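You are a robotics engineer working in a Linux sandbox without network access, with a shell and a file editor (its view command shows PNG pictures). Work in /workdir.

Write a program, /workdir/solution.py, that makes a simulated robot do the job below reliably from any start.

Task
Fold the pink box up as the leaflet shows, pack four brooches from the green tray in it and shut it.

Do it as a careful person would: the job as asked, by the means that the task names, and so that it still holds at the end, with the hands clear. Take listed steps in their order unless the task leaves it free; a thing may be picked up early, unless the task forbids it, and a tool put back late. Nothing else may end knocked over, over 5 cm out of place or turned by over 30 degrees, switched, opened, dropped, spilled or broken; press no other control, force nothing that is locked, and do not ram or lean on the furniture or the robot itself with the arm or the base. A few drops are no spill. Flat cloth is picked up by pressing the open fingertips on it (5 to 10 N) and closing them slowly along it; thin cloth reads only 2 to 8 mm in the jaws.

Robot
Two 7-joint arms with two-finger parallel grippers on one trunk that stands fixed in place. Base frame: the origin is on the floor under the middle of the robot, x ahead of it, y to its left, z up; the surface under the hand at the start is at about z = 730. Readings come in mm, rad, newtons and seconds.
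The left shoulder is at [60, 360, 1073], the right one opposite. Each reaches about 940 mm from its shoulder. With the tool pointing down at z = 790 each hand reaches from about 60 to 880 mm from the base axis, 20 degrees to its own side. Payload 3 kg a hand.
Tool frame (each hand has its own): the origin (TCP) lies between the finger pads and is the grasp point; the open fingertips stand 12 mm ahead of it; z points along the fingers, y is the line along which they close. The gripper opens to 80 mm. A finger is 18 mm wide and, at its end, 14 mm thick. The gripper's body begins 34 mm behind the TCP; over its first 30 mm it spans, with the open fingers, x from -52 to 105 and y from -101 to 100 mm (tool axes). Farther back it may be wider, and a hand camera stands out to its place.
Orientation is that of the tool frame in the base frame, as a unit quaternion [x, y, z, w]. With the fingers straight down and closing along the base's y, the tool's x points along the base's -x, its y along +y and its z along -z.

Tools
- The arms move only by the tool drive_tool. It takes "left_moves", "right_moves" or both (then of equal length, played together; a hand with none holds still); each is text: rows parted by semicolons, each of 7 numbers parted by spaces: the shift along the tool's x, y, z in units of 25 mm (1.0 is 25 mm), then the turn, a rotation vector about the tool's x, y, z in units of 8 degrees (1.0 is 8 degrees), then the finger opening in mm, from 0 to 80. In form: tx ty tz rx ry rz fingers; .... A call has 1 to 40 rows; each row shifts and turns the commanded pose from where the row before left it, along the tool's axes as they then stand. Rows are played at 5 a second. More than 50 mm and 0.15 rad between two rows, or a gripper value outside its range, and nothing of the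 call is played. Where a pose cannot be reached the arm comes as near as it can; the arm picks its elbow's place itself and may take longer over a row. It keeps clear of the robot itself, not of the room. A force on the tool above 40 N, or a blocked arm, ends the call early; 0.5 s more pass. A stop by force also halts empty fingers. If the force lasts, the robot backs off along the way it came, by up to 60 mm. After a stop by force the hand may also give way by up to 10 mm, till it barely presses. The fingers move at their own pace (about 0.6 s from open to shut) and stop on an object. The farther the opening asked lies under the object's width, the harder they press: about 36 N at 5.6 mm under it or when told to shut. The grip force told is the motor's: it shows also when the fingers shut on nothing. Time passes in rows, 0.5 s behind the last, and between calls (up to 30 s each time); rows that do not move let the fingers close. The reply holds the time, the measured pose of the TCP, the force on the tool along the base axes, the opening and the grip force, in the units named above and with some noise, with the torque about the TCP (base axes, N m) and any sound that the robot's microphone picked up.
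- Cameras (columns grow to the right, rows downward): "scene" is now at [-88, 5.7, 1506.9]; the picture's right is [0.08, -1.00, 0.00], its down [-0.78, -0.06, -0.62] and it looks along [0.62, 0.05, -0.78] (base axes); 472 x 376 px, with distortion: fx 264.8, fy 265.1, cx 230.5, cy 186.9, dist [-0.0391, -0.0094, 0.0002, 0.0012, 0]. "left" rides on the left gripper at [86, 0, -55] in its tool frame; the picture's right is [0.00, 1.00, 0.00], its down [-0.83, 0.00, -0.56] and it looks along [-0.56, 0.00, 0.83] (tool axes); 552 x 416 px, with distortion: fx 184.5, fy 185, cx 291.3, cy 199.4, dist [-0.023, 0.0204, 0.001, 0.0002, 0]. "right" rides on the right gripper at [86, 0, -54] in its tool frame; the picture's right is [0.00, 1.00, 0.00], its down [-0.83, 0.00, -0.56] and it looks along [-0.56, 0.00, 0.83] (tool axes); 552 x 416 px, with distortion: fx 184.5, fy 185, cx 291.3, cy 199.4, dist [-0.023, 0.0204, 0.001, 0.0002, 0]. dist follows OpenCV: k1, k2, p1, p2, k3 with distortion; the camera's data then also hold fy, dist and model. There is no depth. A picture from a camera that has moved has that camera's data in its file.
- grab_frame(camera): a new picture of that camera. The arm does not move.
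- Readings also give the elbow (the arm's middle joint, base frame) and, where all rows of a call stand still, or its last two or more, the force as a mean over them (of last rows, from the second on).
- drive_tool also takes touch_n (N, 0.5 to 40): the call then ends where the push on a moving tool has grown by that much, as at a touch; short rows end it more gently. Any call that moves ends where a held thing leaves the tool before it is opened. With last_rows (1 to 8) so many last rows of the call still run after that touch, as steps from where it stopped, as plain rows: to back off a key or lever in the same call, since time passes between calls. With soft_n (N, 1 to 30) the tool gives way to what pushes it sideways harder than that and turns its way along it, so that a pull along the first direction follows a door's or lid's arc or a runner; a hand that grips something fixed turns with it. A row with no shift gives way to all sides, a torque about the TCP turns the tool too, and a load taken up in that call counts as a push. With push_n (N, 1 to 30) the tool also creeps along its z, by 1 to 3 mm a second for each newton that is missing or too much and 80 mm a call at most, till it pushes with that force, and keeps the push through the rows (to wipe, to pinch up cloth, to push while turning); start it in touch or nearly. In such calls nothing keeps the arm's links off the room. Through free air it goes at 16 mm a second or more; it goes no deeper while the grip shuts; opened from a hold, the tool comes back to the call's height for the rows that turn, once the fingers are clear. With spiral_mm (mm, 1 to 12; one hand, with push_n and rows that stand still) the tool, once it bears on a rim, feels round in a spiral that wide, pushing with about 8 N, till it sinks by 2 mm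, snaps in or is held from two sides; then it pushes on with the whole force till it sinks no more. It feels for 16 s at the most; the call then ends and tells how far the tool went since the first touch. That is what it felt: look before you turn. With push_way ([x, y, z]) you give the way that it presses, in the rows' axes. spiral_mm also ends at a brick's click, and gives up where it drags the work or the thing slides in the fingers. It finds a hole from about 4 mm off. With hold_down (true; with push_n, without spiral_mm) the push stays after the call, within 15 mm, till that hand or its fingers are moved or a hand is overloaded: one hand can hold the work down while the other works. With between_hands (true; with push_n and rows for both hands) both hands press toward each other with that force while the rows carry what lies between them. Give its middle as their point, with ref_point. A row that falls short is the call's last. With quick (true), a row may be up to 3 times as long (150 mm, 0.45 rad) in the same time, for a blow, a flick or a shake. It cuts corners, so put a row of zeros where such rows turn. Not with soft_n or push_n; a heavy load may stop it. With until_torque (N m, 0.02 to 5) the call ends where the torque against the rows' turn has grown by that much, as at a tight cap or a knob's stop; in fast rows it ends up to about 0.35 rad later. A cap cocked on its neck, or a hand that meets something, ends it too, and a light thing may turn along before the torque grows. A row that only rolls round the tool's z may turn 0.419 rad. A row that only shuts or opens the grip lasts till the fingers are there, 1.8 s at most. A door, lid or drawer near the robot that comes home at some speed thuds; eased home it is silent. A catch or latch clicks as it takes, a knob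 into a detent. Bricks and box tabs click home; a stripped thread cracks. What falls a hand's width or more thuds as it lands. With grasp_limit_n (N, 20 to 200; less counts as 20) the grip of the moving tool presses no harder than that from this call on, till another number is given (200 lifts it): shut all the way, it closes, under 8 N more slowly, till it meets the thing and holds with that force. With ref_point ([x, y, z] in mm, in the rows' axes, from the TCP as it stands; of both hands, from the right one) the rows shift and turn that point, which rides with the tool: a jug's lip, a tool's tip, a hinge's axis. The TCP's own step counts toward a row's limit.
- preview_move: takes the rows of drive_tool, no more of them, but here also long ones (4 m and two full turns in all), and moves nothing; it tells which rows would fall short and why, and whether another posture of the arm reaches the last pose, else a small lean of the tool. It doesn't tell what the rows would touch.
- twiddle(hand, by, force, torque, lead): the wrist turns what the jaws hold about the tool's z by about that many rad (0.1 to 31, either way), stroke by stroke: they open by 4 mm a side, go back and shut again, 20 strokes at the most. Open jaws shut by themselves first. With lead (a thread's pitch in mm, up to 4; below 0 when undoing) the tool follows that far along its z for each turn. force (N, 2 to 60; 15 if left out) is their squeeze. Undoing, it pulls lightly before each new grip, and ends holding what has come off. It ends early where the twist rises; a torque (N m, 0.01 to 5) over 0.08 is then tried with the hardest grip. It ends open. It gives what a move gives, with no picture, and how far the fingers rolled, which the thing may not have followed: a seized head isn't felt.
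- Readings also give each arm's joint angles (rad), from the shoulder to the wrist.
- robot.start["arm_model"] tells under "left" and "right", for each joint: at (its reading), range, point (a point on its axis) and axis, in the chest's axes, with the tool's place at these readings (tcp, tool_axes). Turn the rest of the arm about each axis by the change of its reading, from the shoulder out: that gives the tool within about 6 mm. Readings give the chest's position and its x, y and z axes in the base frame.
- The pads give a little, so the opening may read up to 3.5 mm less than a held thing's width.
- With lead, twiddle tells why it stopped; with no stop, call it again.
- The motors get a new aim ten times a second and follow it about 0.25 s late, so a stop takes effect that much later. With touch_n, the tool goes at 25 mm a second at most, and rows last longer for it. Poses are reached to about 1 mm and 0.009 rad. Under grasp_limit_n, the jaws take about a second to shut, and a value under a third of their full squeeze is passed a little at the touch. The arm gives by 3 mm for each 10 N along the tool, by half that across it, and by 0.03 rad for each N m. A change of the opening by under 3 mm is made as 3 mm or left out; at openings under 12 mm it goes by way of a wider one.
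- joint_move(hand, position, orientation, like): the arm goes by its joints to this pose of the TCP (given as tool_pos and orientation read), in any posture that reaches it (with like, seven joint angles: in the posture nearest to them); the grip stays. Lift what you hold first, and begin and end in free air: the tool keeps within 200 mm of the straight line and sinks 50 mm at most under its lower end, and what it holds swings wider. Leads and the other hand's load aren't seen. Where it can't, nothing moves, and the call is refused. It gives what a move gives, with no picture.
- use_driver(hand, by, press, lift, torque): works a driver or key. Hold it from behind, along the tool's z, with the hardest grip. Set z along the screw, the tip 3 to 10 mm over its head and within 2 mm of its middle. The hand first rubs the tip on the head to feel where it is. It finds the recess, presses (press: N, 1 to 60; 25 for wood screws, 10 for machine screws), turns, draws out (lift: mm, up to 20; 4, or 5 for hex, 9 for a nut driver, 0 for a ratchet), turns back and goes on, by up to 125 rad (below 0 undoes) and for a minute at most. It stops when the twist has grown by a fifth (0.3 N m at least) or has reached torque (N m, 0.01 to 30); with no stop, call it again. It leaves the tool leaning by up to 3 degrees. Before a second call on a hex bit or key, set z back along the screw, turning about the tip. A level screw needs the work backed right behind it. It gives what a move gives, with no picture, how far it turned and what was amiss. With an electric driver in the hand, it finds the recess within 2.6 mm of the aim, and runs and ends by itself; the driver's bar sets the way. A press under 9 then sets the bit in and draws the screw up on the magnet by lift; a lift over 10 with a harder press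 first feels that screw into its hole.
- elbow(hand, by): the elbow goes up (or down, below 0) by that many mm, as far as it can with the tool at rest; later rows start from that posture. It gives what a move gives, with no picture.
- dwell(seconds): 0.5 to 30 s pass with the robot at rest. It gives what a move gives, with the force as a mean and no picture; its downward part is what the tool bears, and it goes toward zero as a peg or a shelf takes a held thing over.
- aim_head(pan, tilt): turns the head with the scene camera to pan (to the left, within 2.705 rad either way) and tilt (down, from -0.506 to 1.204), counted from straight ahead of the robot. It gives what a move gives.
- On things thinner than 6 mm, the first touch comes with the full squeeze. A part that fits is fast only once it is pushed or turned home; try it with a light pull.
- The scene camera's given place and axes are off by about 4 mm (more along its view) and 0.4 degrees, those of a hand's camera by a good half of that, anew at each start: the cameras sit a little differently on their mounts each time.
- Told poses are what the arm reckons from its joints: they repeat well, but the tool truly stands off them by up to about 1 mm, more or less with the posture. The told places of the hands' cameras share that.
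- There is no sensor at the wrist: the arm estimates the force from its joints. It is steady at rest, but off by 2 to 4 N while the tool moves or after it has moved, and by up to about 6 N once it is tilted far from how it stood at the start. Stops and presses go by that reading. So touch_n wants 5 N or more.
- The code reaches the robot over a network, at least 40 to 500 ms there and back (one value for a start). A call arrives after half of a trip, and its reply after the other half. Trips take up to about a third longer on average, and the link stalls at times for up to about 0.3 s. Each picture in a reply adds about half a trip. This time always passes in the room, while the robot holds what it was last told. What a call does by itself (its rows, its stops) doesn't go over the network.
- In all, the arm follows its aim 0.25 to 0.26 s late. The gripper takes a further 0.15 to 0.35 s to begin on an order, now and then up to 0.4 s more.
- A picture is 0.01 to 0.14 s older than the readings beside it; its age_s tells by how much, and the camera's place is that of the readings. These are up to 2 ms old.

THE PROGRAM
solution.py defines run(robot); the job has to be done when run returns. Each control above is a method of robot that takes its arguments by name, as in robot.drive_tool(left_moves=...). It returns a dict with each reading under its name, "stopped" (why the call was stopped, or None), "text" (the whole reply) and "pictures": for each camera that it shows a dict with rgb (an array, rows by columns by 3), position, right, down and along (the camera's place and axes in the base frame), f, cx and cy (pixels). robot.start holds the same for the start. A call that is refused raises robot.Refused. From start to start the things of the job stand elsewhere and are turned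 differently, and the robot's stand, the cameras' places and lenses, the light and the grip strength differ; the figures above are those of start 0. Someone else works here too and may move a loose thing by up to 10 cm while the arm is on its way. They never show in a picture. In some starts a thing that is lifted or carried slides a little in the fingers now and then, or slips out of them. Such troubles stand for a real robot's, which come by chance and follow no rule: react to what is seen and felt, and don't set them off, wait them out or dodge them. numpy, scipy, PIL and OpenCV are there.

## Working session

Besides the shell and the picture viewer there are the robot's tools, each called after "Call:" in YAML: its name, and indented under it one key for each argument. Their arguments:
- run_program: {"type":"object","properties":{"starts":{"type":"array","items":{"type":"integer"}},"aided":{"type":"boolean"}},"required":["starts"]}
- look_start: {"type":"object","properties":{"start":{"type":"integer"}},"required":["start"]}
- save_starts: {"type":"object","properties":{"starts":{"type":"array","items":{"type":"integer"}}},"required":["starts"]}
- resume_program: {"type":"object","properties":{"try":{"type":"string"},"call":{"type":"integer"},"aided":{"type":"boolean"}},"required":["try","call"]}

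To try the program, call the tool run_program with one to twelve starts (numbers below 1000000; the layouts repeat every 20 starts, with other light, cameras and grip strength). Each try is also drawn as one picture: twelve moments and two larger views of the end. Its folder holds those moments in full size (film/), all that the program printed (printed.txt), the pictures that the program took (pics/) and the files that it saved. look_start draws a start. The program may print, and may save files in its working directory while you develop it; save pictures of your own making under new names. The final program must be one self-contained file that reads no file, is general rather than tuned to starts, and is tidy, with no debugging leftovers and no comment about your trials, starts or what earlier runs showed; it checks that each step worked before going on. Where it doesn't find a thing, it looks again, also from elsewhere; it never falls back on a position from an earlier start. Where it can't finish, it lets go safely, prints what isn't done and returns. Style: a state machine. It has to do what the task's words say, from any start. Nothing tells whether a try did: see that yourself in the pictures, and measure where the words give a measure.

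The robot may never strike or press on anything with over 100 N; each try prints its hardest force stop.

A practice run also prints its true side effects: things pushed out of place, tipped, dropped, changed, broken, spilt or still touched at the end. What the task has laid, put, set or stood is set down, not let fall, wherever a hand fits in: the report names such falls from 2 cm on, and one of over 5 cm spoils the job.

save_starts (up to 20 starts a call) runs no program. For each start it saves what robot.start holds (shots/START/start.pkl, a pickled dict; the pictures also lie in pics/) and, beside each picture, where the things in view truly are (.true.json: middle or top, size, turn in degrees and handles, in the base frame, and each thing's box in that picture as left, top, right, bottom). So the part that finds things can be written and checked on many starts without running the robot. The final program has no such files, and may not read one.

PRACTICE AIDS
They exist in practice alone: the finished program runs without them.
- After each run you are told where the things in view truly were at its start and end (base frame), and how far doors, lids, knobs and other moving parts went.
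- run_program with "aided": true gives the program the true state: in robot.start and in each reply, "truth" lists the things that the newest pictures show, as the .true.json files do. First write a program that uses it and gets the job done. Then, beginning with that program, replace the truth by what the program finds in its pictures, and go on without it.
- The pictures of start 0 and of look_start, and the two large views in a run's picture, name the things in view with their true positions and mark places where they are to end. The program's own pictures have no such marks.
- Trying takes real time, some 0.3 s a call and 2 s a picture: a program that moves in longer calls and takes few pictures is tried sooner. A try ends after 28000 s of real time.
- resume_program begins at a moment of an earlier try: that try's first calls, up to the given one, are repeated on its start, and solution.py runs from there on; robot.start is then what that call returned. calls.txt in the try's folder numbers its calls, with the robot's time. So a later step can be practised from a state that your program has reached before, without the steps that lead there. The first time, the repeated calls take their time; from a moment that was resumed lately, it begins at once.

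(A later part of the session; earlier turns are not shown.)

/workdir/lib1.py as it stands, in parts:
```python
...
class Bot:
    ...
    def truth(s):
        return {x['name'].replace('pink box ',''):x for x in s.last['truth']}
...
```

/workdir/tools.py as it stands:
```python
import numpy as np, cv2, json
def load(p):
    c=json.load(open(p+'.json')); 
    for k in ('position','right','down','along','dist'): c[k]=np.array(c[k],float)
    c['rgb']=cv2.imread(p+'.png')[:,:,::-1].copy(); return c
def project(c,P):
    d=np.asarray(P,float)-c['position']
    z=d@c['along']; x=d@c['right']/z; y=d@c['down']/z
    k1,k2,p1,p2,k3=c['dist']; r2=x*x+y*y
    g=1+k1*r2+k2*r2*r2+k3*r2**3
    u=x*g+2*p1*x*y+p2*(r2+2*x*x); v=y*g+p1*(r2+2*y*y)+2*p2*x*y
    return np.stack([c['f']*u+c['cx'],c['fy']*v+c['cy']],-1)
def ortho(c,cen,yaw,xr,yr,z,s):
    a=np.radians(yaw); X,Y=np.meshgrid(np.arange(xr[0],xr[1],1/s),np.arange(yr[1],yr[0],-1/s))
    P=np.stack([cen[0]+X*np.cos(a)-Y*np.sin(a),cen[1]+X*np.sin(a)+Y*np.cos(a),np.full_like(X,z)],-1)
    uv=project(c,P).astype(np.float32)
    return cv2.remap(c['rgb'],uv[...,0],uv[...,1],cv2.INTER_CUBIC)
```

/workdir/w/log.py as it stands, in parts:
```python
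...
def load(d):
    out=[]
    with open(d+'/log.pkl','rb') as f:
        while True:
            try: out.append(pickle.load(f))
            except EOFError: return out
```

View /workdir/w/all0.png

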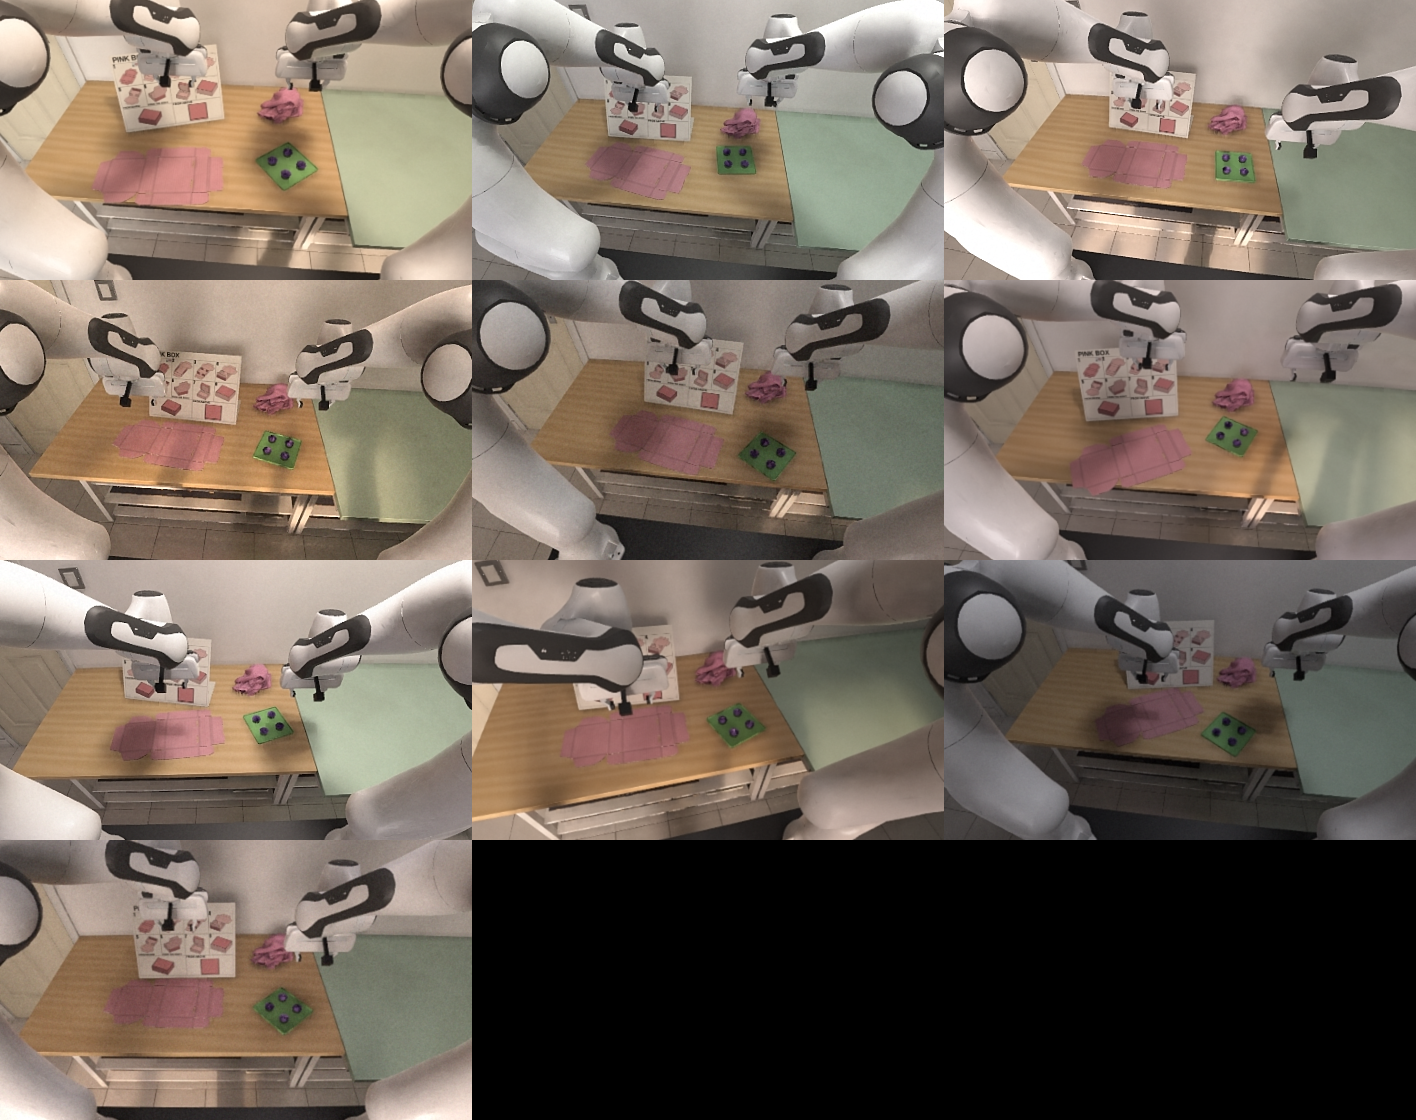

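```bash
cd /workdir; ls -d runs/*/pics | head -30; ls runs/00[0-3]*/pics | head -60; python3 - <<'E'
import cv2,numpy as np
ims=[]
for s in (1,6,17,7):
    im=cv2.imread(f'shots/{s}/pics/000_right.png'); 
    import json
    T=json.load(open(f'shots/{s}/pics/000_right.true.json'))['things']
    t=[x for x in T if x['name']=='green tray']
    if not t: continue
    print(t[0])
    k=[k for k in t[0] if 'box' in k][0]
    l,tp,r,b=map(int,t[0][k]); c=im[max(tp-5,0):b+5,max(l-5,0):r+5]; ims.append(cv2.resize(c,(450,400),interpolation=cv2.INTER_CUBIC))
cv2.imwrite('w/o.png',np.hstack(ims))
E
```

```text
runs/002_start0/pics
runs/003_start0/pics
runs/004_start9/pics
runs/005_start17/pics
runs/006_start17/pics
runs/007_start17/pics
runs/008_start17/pics
runs/009_start17/pics
runs/010_start17/pics
runs/011_start17/pics
runs/012_start17/pics
runs/013_start17/pics
runs/014_start17/pics
runs/015_start17/pics
runs/016_start17/pics
runs/017_start17/pics
runs/018_start17/pics
runs/019_start17/pics
runs/020_start17/pics
runs/021_start17/pics
runs/022_start17/pics
runs/023_start17/pics
runs/024_start17/pics
runs/025_start17/pics
runs/026_start17/pics
runs/027_start17/pics
runs/033_start17/pics
runs/034_start17/pics
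runs/039_start17/pics
runs/046_start17/pics
runs/002_start0/pics:
000_left.json
000_left.png
000_right.json
000_right.png
000_scene.json
000_scene.png
003_left.json
003_left.png
005_left.json
005_left.png
008_left.json
008_left.png
010_left.json
010_left.png
013_left.json
013_left.png
015_right.json
015_right.png

runs/003_start0/pics:
000_left.json
000_left.png
000_right.json
000_right.png
000_scene.json
000_scene.png
006_right.json
006_right.png
010_right.json
010_right.png
014_right.json
014_right.png
017_right.json
017_right.png
021_right.json
021_right.png
{'name': 'green tray', 'centre': [631.0, -73.0, 735.0], 'size': [170.0, 170.0, 10.0], 'yaw': 6.0, 'tilt': 0, 'foot_top_z': [730.0, 740.0], 'box': [275, 58, 385, 171]}
{'name': 'green tray', 'centre': [585.0, -189.0, 735.0], 'size': [170.0, 170.0, 10.0], 'yaw': -161.0, 'tilt': 0, 'foot_top_z': [730.0, 740.0], 'box': [288, 107, 403, 224]}
{'name': 'green tray', 'centre': [623.0, -234.0, 735.0], 'size': [170.0, 170.0, 10.0], 'yaw': 138.0, 'tilt': 0, 'foot_top_z': [730.0, 740.0], 'box': [307, 138, 432, 244]}
{'name': 'green tray', 'centre': [537.0, -295.0, 735.0], 'size': [170.0, 170.0, 10.0], 'yaw': -160.0, 'tilt': 0, 'foot_top_z': [730.0, 740.0], 'box': [243, 100, 349, 204]}
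```

View /workdir/w/o.png

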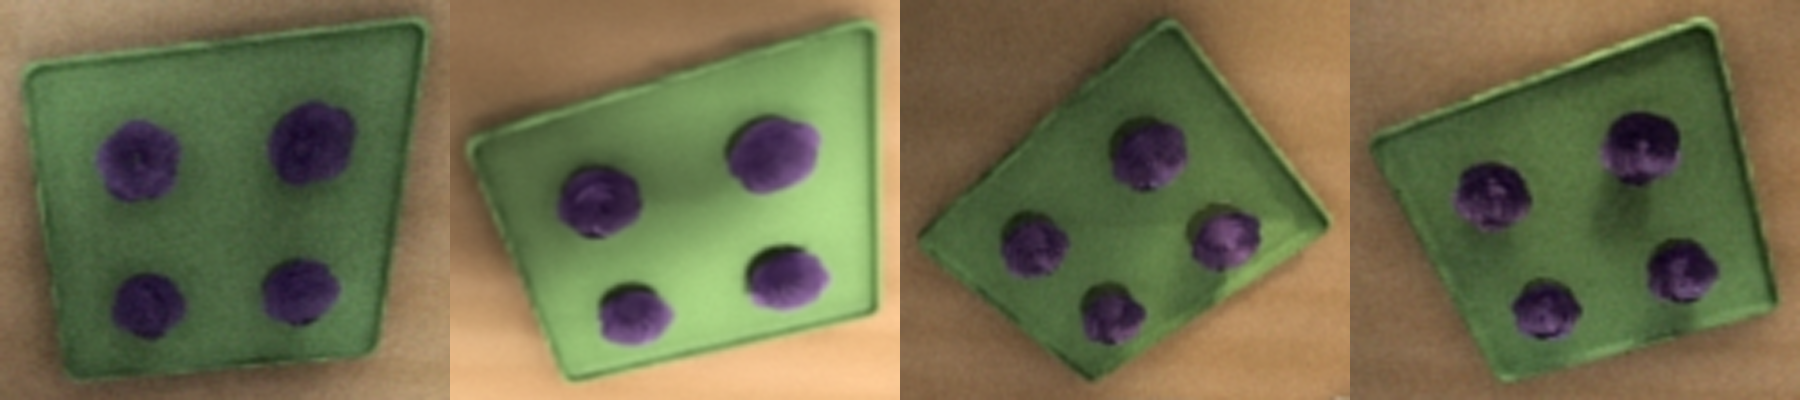

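```bash
cd /workdir; cat w/maps.py; cat w/hand.py; cat runs/002_start0/pics/003_left.json; python3 - <<'E'
import sys; sys.path.insert(0,'/workdir'); sys.path.insert(0,'/workdir/w')
from tools import *; from lay import truth
import numpy as np,pickle
def samp(c,P):
    uv=project(c,P); ok=(uv[:,0]>2)&(uv[:,0]<c['rgb'].shape[1]-3)&(uv[:,1]>2)&(uv[:,1]<c['rgb'].shape[0]-3)
    if ok.sum()<3: return None
    uv=np.round(uv[ok]).astype(int); x=c['rgb'][uv[:,1],uv[:,0]].astype(float)+2
    return np.median(np.c_[np.log(x[:,0]/x[:,1]),np.log(x[:,2]/x[:,1]),x.max(1)/100],0)
f=lambda v:'  --  ' if v is None else '%5.2f %5.2f %3.1f'%tuple(v)
for s in range(20):
    T=truth(s); b=T['pink box']; t=np.radians(b['yaw']); R=np.array([[np.cos(t),-np.sin(t),0],[np.sin(t),np.cos(t),0],[0,0,1]])
    g=np.array([(u,v,2) for u in range(-60,61,10) for v in range(-150,240,10)])@R.T+b['centre']
    w=np.array([(u,v,0) for u in range(-60,61,10) for v in (-195,-190,315,320,330)])@R.T+b['centre']
    out='%2d'%s
    for cam in ('scene','left'):
        c=load(f'shots/{s}/pics/000_{cam}'); out+=' | %s P %s W %s'%(cam[0],f(samp(c,g)),f(samp(c,w)))
    print(out)
s=pickle.load(open('shots/0/start.pkl','rb')); print({k:(v if k!='rgb' else v.shape) for k,v in s['pictures']['left'].items()})
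E
```

```text
import sys; sys.path.insert(0,'/workdir')
from tools import *
ims=[]
for i in range(20):
    c=load('shots/%d/pics/000_scene'%i); s=0.3
    Y,X=np.meshgrid(np.arange(800,-400,-1/s),np.arange(1000,250,-1/s))
    uv=project(c,np.stack([X,Y,730+0*X],-1)).astype(np.float32)
    im=cv2.remap(c['rgb'],uv[...,0],uv[...,1],cv2.INTER_CUBIC)
    im=np.clip(im*(140/im.mean()),0,255).astype(np.uint8)
    for x in range(300,1000,100):
        for y in range(-400,800,100): cv2.circle(im,(int((800-y)*s),int((1000-x)*s)),1,(0,0,255) if y else (255,0,0),-1)
        cv2.putText(im,str(x),(0,int((1000-x)*s)+3),0,0.3,(0,0,255))
    cv2.putText(im,str(i),(330,15),0,0.5,(0,0,0),2)
    ims.append(im)
cv2.imwrite('w/o.png',np.vstack([np.hstack(ims[r*4:r*4+4]) for r in range(5)])[:,:,::-1])
import sys; sys.path.insert(0,'/workdir')
from tools import *
import glob
fs=sorted(glob.glob('runs/003_start0/pics/*_right.png'))[1:]
ims=[]
for f in [fs[0],fs[1],fs[2],fs[4]]:
    c=load(f[:-4]); s=2.6
    X,Z=np.meshgrid(np.arange(-150,150,1/s),np.arange(170,-30,-1/s))
    P=np.stack([500+X,110+0*X,930+Z],-1)
    uv=project(c,P).astype(np.float32)
    im=cv2.remap(c['rgb'],uv[...,0],uv[...,1],cv2.INTER_CUBIC)
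    for x in range(-140,150,20):
        cv2.line(im,(int((x+150)*s),im.shape[0]-8),(int((x+150)*s),im.shape[0]),(0,0,255)); cv2.putText(im,str(x),(int((x+150)*s)-10,im.shape[0]-10),0,0.35,(0,0,255))
    for z in range(-20,170,20):
        cv2.line(im,(0,int((170-z)*s)),(8,int((170-z)*s)),(0,0,255)); cv2.putText(im,str(z),(10,int((170-z)*s)+4),0,0.35,(0,0,255))
    ims.append(im)
cv2.imwrite('w/o.png',np.vstack([np.hstack(ims[:2]),np.hstack(ims[2:])])[:,:,::-1])
{"position": [552.7, 263.8, 951.1], "right": [-0.2592, 0.9658, -0.0007], "down": [0.4952, 0.1336, 0.8585], "along": [0.8292, 0.2222, -0.5129], "f": 184.5, "cx": 291.3, "cy": 199.4, "fy": 185.0, "dist": [-0.023, 0.0204, 0.001, 0.0002, 0], "model": "radial", "age_s": 0.08} 0 | s P  0.40 -0.05 2.0 W  0.25 -0.38 2.0 | l P  0.35  0.00 1.8 W  0.19 -0.29 2.0
 1 | s P  0.35  0.03 1.5 W  0.18 -0.31 1.5 | l P  0.38  0.02 1.6 W  0.21 -0.30 1.6
 2 | s P  0.40  0.01 1.6 W  0.22 -0.32 1.8 | l P  0.39  0.01 1.7 W  0.21 -0.32 1.8
 3 | s P  0.46 -0.07 1.8 W  0.30 -0.40 1.6 | l P  0.39 -0.02 1.5 W  0.23 -0.36 1.3
 4 | s P  0.40  0.01 1.3 W  0.25 -0.33 1.2 | l P  0.33  0.03 1.4 W  0.18 -0.31 1.3
 5 | s P  0.41  0.04 1.5 W  0.25 -0.29 1.2 | l P  0.38  0.04 1.4 W  0.20 -0.26 1.5
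 6 | s P  0.39  0.01 1.7 W  0.22 -0.32 1.7 | l P  0.39  0.01 1.7 W  0.23 -0.31 1.6
 7 | s P  0.43  0.00 1.6 W  0.28 -0.35 1.5 | l P  0.39  0.02 1.5 W  0.23 -0.34 1.4
 8 | s P  0.36  0.09 1.0 W  0.21 -0.28 0.7 | l P  0.32  0.07 1.6 W  0.17 -0.27 1.2
 9 | s P  0.44  0.01 1.4 W  0.27 -0.33 1.4 | l P  0.39  0.04 1.4 W  0.22 -0.30 1.5
10 | s P  0.27  0.10 1.8 W  0.13 -0.20 1.7 | l P  0.33  0.07 1.8 W  0.18 -0.25 1.7
11 | s P  0.37  0.00 1.5 W  0.22 -0.32 1.0 | l P  0.33  0.03 1.6 W  0.18 -0.29 1.0
12 | s P  0.31  0.05 1.5 W  0.17 -0.29 1.3 | l P  0.33  0.03 1.6 W  0.17 -0.29 1.6
13 | s P  0.32  0.06 1.6 W  0.16 -0.27 1.7 | l P  0.32  0.05 1.6 W  0.15 -0.29 1.6
14 | s P  0.43 -0.03 1.6 W  0.27 -0.38 1.2 | l P  0.38  0.04 1.4 W  0.22 -0.31 1.1
15 | s P  0.35  0.04 1.8 W  0.20 -0.29 1.7 | l P  0.32  0.06 1.9 W  0.16 -0.27 1.7
16 | s P  0.34  0.02 2.2 W  0.21 -0.33 1.6 | l P  0.40 -0.01 2.3 W  0.27 -0.36 1.4
17 | s P  0.38 -0.04 2.1 W  0.23 -0.34 1.3 | l P  0.42 -0.06 1.9 W  0.27 -0.36 1.2
18 | s P  0.32  0.05 1.5 W  0.17 -0.29 1.3 | l P  0.37  0.05 1.6 W  0.22 -0.28 1.3
19 | s P  0.35  0.02 1.7 W  0.19 -0.31 1.6 | l P  0.35 -0.03 1.6 W  0.19 -0.36 1.5
{'position': array([ 522.8,  227.4, 1085.8]), 'right': array([ 1.6e-03,  1.0e+00, -5.0e-04]), 'down': array([ 0.8276, -0.0011,  0.5614]), 'along': array([ 0.5614, -0.0013, -0.8276]), 'f': 184.5, 'cx': 291.3, 'cy': 199.4, 'fy': 185.0, 'dist': array([-0.023 ,  0.0204,  0.001 ,  0.0002,  0.    ]), 'model': 'radial', 'age_s': 0.096, 'rgb': (416, 552, 3)}
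```

```bash
cd /workdir; for r in 022 023 024; do echo "== $r"; sed -n '/^def run/,$p' runs/${r}_start17/solution.py; cat runs/${r}_start17/printed.txt | cut -c1-170 | tail -14; done; python3 - <<'E'
import sys; sys.path.insert(0,'/workdir')
from tools import *
import glob
for f in sorted(glob.glob('runs/002_start0/pics/*_left.json')):
    c=load(f[:-5]); print(f,c['position'],c['along'])
E
```

```text
== 022
def run(robot):
    b=Bot(robot); F=frame(b)
    p,R=b.cmd['right']; print(F.inv(p+R@V(0,0,12)), b.open)
    z=F.inv(p+R@V(0,0,12))[2]
    def G(o,z,v=None): return F.tip((42,-73+o/2 if v is None else v,z),DOWN,(0,0,12),o)
    for o,dz in ((19,0),(15,1),(12,2)):
        b.go(right=[G(o,z+dz)]*3); show(b,F,'o %.1f g %.1f'%(b.last['right_opening'],b.last['right_grip_force']),hands=['right'])
    b.go(right=[G(0,z+2,-68)]*5); show(b,F,'o %.1f g %.1f'%(b.last['right_opening'],b.last['right_grip_force']),hands=['right'])
    b.go(right=[G(0,z-3,-68)]*3); show(b,F,'o %.1f g %.1f'%(b.last['right_opening'],b.last['right_grip_force']),hands=['right'])
    b.go(right=[G(40,z,-68)]*5); show(b,F,'o %.1f'%b.last['right_opening'],hands=['right'])
    b.go(right=[G(40,100,-68)]); show(b,F,'o %.1f'%b.last['right_opening'],hands=['right'])
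    look(b,'left','right')
[ 41.9 -61.9  24.9] {'left': 29.6, 'right': 24.3}
STOPPED stopped in row 3 (right hand): the held thing left the tool; the commanded pose is now the measured one
o 16.7 g 21.9 r e[0.0 0.0 0.0] F[0.8 -0.3 3.1]  rfe=90 iw=75 wt=88 fw=89 rs=89 lfe=90 rbe=74 ls=89 box 1 1 2 y0 t0
o 17.5 g 10.5 r e[0.2 0.5 0.3] F[-0.3 -0.2 2.4]  rfe=90 iw=76 wt=88 fw=89 rs=89 lfe=90 rbe=74 ls=89 box 1 0 1 y0 t0
o 14.8 g 15.9 r e[0.3 0.2 0.2] F[0.8 -0.3 2.3]  rfe=90 iw=90 wt=77 fw=90 rs=89 lfe=91 rbe=74 ls=89 box 1 -2 1 y0 t0
o 12.9 g 27.8 r e[-0.4 0.1 0.2] F[1.2 -0.7 2.9]  rfe=90 iw=98 wt=72 fw=90 rs=88 lfe=91 rbe=74 ls=88 box 1 -2 2 y0 t0
o 12.5 g 28.3 r e[-0.2 0.2 5.2] F[-2.5 -4.3 14.1]  rfe=90 iw=99 wt=72 fw=90 rs=88 lfe=91 rbe=74 ls=88 box 1 -2 1 y0 t0
o 39.5 r e[0.1 0.6 -0.8] F[0.3 -0.1 -0.7]  rfe=89 iw=72 fw=87 wt=69 rs=88 lfe=89 rbe=74 ls=88 box 1 -8 2 y-1 t0
o 39.5 r e[-0.1 0.8 -1.3] F[-0.2 -0.3 -0.2]  iw=52 rfe=80 wt=51 fw=52 rs=81 rbe=74 lfe=81 box 2 0 1 y0 t0
== 023
def run(robot):
    b=Bot(robot); F=frame(b)
    p,R=b.cmd['right']; print(F.inv(p+R@V(0,0,12)), b.open)
    def G(o,z,v=None): return F.tip((42,-73+o/2 if v is None else v,z),DOWN,(0,0,12),o)
    def S(): show(b,F,'o %.1f g %.1f'%(b.last['right_opening'],b.last['right_grip_force']),hands=['right'])
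    b.go(right=[G(22,27)]*3); S()
    b.go(right=[G(22,11)],step=3); S()
    b.go(right=[G(0,11,-68)]*5); S()
    b.go(right=[G(0,11,-68)]*5); S()
    b.go(right=[G(0,7,-68)]*3); S()
    b.go(right=[G(0,3,-68)]*3); S()
    look(b,'right')
    b.go(right=[G(30,10,-68)]*5); S()
    b.go(right=[G(30,100,-68)]); S()
    look(b,'left','right')
[ 40.9 -65.8  27. ] {'left': 29.6, 'right': 12.9}
o 22.4 g 2.3 r e[-0.4 -0.6 -0.6] F[1.3 -1.8 1.9]  rfe=89 iw=84 wt=72 fw=88 rs=88 lfe=89 rbe=74 ls=88 box 1 1 1 y0 t0
o 22.4 g 1.4 r e[-0.1 -0.1 -0.9] F[1.3 -0.1 0.7]  rfe=90 iw=84 fw=89 wt=80 rs=88 lfe=90 rbe=74 ls=88 box 1 0 2 y0 t0
o 9.1 g 27.6 r e[-0.2 0.0 -0.7] F[1.1 0.1 0.2]  rfe=90 fw=90 iw=108 wt=72 rs=88 lfe=90 rbe=74 ls=88 box 0 0 2 y0 t0
o 9.1 g 27.7 r e[-0.2 0.0 -0.6] F[1.0 -0.3 0.5]  rfe=90 fw=90 iw=108 wt=72 rs=88 lfe=90 rbe=74 ls=88 box 0 0 2 y0 t0
o 9.1 g 27.7 r e[0.3 0.4 3.2] F[-0.4 -1.6 7.5]  rfe=90 fw=90 iw=108 wt=72 rs=88 lfe=90 rbe=74 ls=88 box 1 1 1 y0 t0
o 9.1 g 28.4 r e[0.4 0.7 7.0] F[-4.0 -3.2 16.0]  rfe=90 fw=90 iw=108 wt=72 rs=88 lfe=90 rbe=74 ls=88 box 1 1 1 y0 t0
o 30.0 g 0.1 r e[0.2 -0.7 -1.5] F[1.3 0.6 0.1]  rfe=90 fw=90 iw=104 wt=75 rs=88 lfe=90 rbe=74 ls=88 box 1 0 2 y0 t0
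o 30.0 g 0.0 r e[0.4 1.2 -1.5] F[1.4 0.3 -0.4]  wt=75 rfe=90 iw=104 fw=90 rs=88 rbe=74 lfe=90 box 1 0 2 y0 t0
== 024
def run(robot):
    b=Bot(robot); F=frame(b)
    def G(o,z,u=42): return F.tip((u,-66,z),DOWN,(0,0,12),o)
    def S(): show(b,F,'o %.1f g %.1f'%(b.last['right_opening'],b.last['right_grip_force']),hands=['right'])
    b.go(right=[G(0,90)]*3+[G(0,60)],step=10); S()
    for z in (52,50,48,45,42):
        b.go(right=[G(0,z)]*3,step=2); S()
    b.go(right=[G(0,70)]); S()
    b.go(right=[F.tip((0,20,130),Rx(-20)@Ry(25)@DOWN,(0,0,12),80)]); S()
    look(b,'left','right')
o 0.0 g 21.1 r e[-0.2 0.2 0.4] F[1.5 -0.1 0.5]  rfe=90 wt=75 iw=104 fw=90 rs=88 lfe=90 rbe=74 ls=88 box 0 0 2 y0 t0
o 0.0 g 21.7 r e[-0.4 0.2 1.5] F[0.6 -0.7 2.6]  rfe=90 wt=77 iw=102 fw=90 rs=89 lfe=90 rbe=74 ls=89 box 0 0 2 y0 t0
  >> heard: click, click
o 0.0 g 22.3 r e[-0.6 0.3 3.0] F[-0.7 -1.7 5.5]  rfe=90 wt=81 iw=98 fw=90 rs=89 lfe=90 rbe=74 ls=89 box 0 0 1 y0 t0
o 0.0 g 21.0 r e[-0.5 0.9 4.7] F[-1.7 -1.6 9.3]  rfe=91 wt=81 iw=98 fw=90 rs=89 lfe=91 rbe=74 ls=89 box 0 0 1 y0 t0
o 0.0 g 21.4 r e[-0.5 1.0 7.6] F[-3.1 -2.5 13.7]  rfe=91 wt=81 iw=98 fw=90 rs=89 lfe=91 rbe=74 ls=89 box 0 0 1 y0 t0
o 0.0 g 22.4 r e[-0.4 1.3 10.2] F[-5.4 -4.4 19.3]  rfe=91 wt=85 iw=94 fw=91 rs=89 lfe=91 rbe=74 ls=89 box 0 0 1 y0 t0
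o 0.0 g 21.7 r e[0.1 -0.2 -0.6] F[0.2 0.1 -0.3]  wt=86 rfe=90 iw=93 fw=89 rs=89 lfe=90 rbe=74 ls=89 box 0 0 2 y0 t0
SHORT right 28.2
STOPPED 
  >> right hand out of reach, approached as far as the arm can: row 4 (row 4: the arm would meet the other arm; short by 28.0 mm and 0.14 rad)
o 79.8 g 0.1 r e[0.0 0.0 0.0] F[1.3 0.4 1.2]  wt=86 iw=93 rs=89 rbe=74 fw=89 rfe=90 lfe=90 ls=89 lbe=74 box 0 0 2 y0 t0
runs/002_start0/pics/000_left.json [ 522.8  227.4 1085.8] [ 0.5614 -0.0013 -0.8276]
runs/002_start0/pics/003_left.json [552.7 263.8 951.1] [ 0.8292  0.2222 -0.5129]
runs/002_start0/pics/005_left.json [552.6 264.7 852.1] [ 0.8299  0.2167 -0.5141]
runs/002_start0/pics/008_left.json [ 471.3  294.  1034.9] [ 0.1593  0.002  -0.9873]
runs/002_start0/pics/010_left.json [451.9 154.4 915.2] [ 0.1596  0.0023 -0.9872]
runs/002_start0/pics/013_left.json [450.6 454.7 913.5] [ 0.1595 -0.0025 -0.9872]
```

```bash
cd /workdir; ls; ls w; ls runs | tail -5; cat lib1.py; cat main.py
```

```text
lib0.py
lib1.py
main.py
pics
runs
shots
solution.py
start0
steps.py
tools.py
w
all0.png
all1.png
arm.py
geom.py
hand.py
l003.png
l005.png
lay.py
log.py
maps.py
o.png
o2.png
p.sh
s0.png
043_start17
044_start17
045_start17
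046_start17
047_start17
import numpy as np, cv2, pickle
from scipy.spatial.transform import Rotation as Rot
def Rz(a): return Rot.from_euler('z',a,degrees=True).as_matrix()
def Ry(a): return Rot.from_euler('y',a,degrees=True).as_matrix()
def Rx(a): return Rot.from_euler('x',a,degrees=True).as_matrix()
DOWN=np.diag([-1.,1,-1])
V=lambda *a: np.array(a,float)
np.set_printoptions(precision=1,suppress=True,linewidth=200)
class Bot:
    def __init__(s,robot):
        s.r=robot; s.last=robot.start; s.cmd={}; s.open={}
        for h in ('left','right'): s.sync(h); s.open[h]=min(80,max(0,robot.start[h+'_opening']))
    def pose(s,h):
        return np.array(s.last[h+'_tool_pos'],float), Rot.from_quat(s.last[h+'_orientation']).as_matrix()
    def sync(s,h): s.cmd[h]=s.pose(h)
    def trim(s,h): s.cmd[h]=(s.pose(h)[0],s.cmd[h][1])
    def force(s,h): return np.array(s.last[h+'_contact_force'])
    def dense(s,h,wps,step,turn):
        p,R=s.cmd[h]; out=[]
        for (q,Q,o) in wps:
            q=np.array(q,float)
            rv=Rot.from_matrix(R.T@Q).as_rotvec()
            n=max(1,int(np.ceil(max(np.linalg.norm(q-p)/step,np.linalg.norm(rv)/turn)-1e-6)))
            for i in range(1,n+1):
                out.append((p+(q-p)*i/n,R@Rot.from_rotvec(rv*i/n).as_matrix(),o))
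            p,R=q,Q
        return out
    def go(s,left=None,right=None,step=45.,turn=0.14,**kw):
        paths={h:s.dense(h,w,step,turn) for h,w in (('left',left),('right',right)) if w}
        n=max(len(p) for p in paths.values())
        for p in paths.values(): p+= [p[-1]]*(n-len(p))
        for i in range(0,n,40):
            args={}
            for h,path in paths.items():
                p,R=s.cmd[h]; rows=[]
                for q,Q,o in path[i:i+40]:
                    rows.append(list(R.T@(q-p)/25)+list(np.degrees(Rot.from_matrix(R.T@Q).as_rotvec())/8)+[o]); p,R=q,Q
                s.cmd[h]=(p,R); s.open[h]=o
                args[h+'_moves']='; '.join(' '.join('%.5f'%v for v in r) for r in rows)
            s.last=s.r.drive_tool(**args,**kw)
            with open('log.pkl','ab') as f: pickle.dump(({k:v for k,v in s.last.items() if k!='pictures'},dict(s.cmd)),f)
            for h in paths:
                e=np.linalg.norm(s.pose(h)[0]-s.cmd[h][0])
                if e>4+0.8*np.linalg.norm(s.force(h)): print('SHORT',h,round(e,1)); s.sync(h)
            if s.last['stopped'] or 'out of reach' in s.last['text']:
                print('STOPPED',(s.last['stopped'] or '')[:110])
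                for h in (('left','right') if s.last['stopped'] else paths): s.sync(h)
                break
        for l in s.last['text'].split('\n'):
            if not l.startswith(('t:','left_','right_','chest','head','left joints','right joints','stops so far','stopped in')): print('  >>',l)
        return s.last
    def truth(s):
        return {x['name'].replace('pink box ',''):x for x in s.last['truth']}
    def angles(s):
        return ' '.join('%s=%d'%(''.join(w[0] for w in k.split()) if ' ' in k else k,x['now']) for k,x in s.truth().items() if 'now' in x)
class Frame:
    def __init__(s,c,yaw): s.c=V(c[0],c[1],730); s.yaw=yaw; s.R=Rz(yaw)
    def P(s,*p): return s.c+s.R@V(*p)
    def inv(s,p): return s.R.T@(np.array(p,float)-s.c)
    def tip(s,p,R,off=(0,0,12),o=0):
        """pose that puts tool point off at box point p, R in the box frame"""
        Q=s.R@R
        return (s.P(*p)-Q@V(*off),Q,o)
def frame(b):
    x=b.truth()['pink box']; return Frame(x['centre'],x['yaw'])
def show(b,F,tag='',keys=None,hands=('left','right')):
    s=tag+' '
    f=lambda v:'['+' '.join('%.1f'%x for x in v)+']'
    for h in hands:
        p,R=b.pose(h); s+='%s e%s F%s '%(h[0],f(F.R.T@(p-b.cmd[h][0])),f(F.R.T@b.force(h)))
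    T=b.truth(); x=T.get('pink box')
    A={(''.join(w[0] for w in k.split()) if ' ' in k else k):y['now'] for k,y in T.items() if 'now' in y}
    print(s,' '.join('%s=%.0f'%(k,a) for k,a in A.items() if (k in keys.split() if keys else abs(a)>0.7)), ('box %.0f %.0f %.0f y%.0f t%.0f'%(*F.inv(x['centre']),x['yaw']-F.yaw,x['tilt'])) if x else '')
def rowtext(p,R,wps):
    rows=[]
    for q,Q,o in wps:
        rows.append(list(R.T@(q-p)/25)+list(np.degrees(Rot.from_matrix(R.T@Q).as_rotvec())/8)+[o]); p,R=q,Q
    return '; '.join(' '.join('%.5f'%v for v in r) for r in rows)
def preview(b,h,wps):
    r=b.r.preview_move(**{h+'_moves':rowtext(*b.cmd[h],wps)})
    return r['text']
def look(b,*cams):
    for c in cams: b.r.grab_frame(camera=c)
def run(robot):
    b=Bot(robot); F=frame(b); print(F.c,F.yaw)
    shut(b,F)
```

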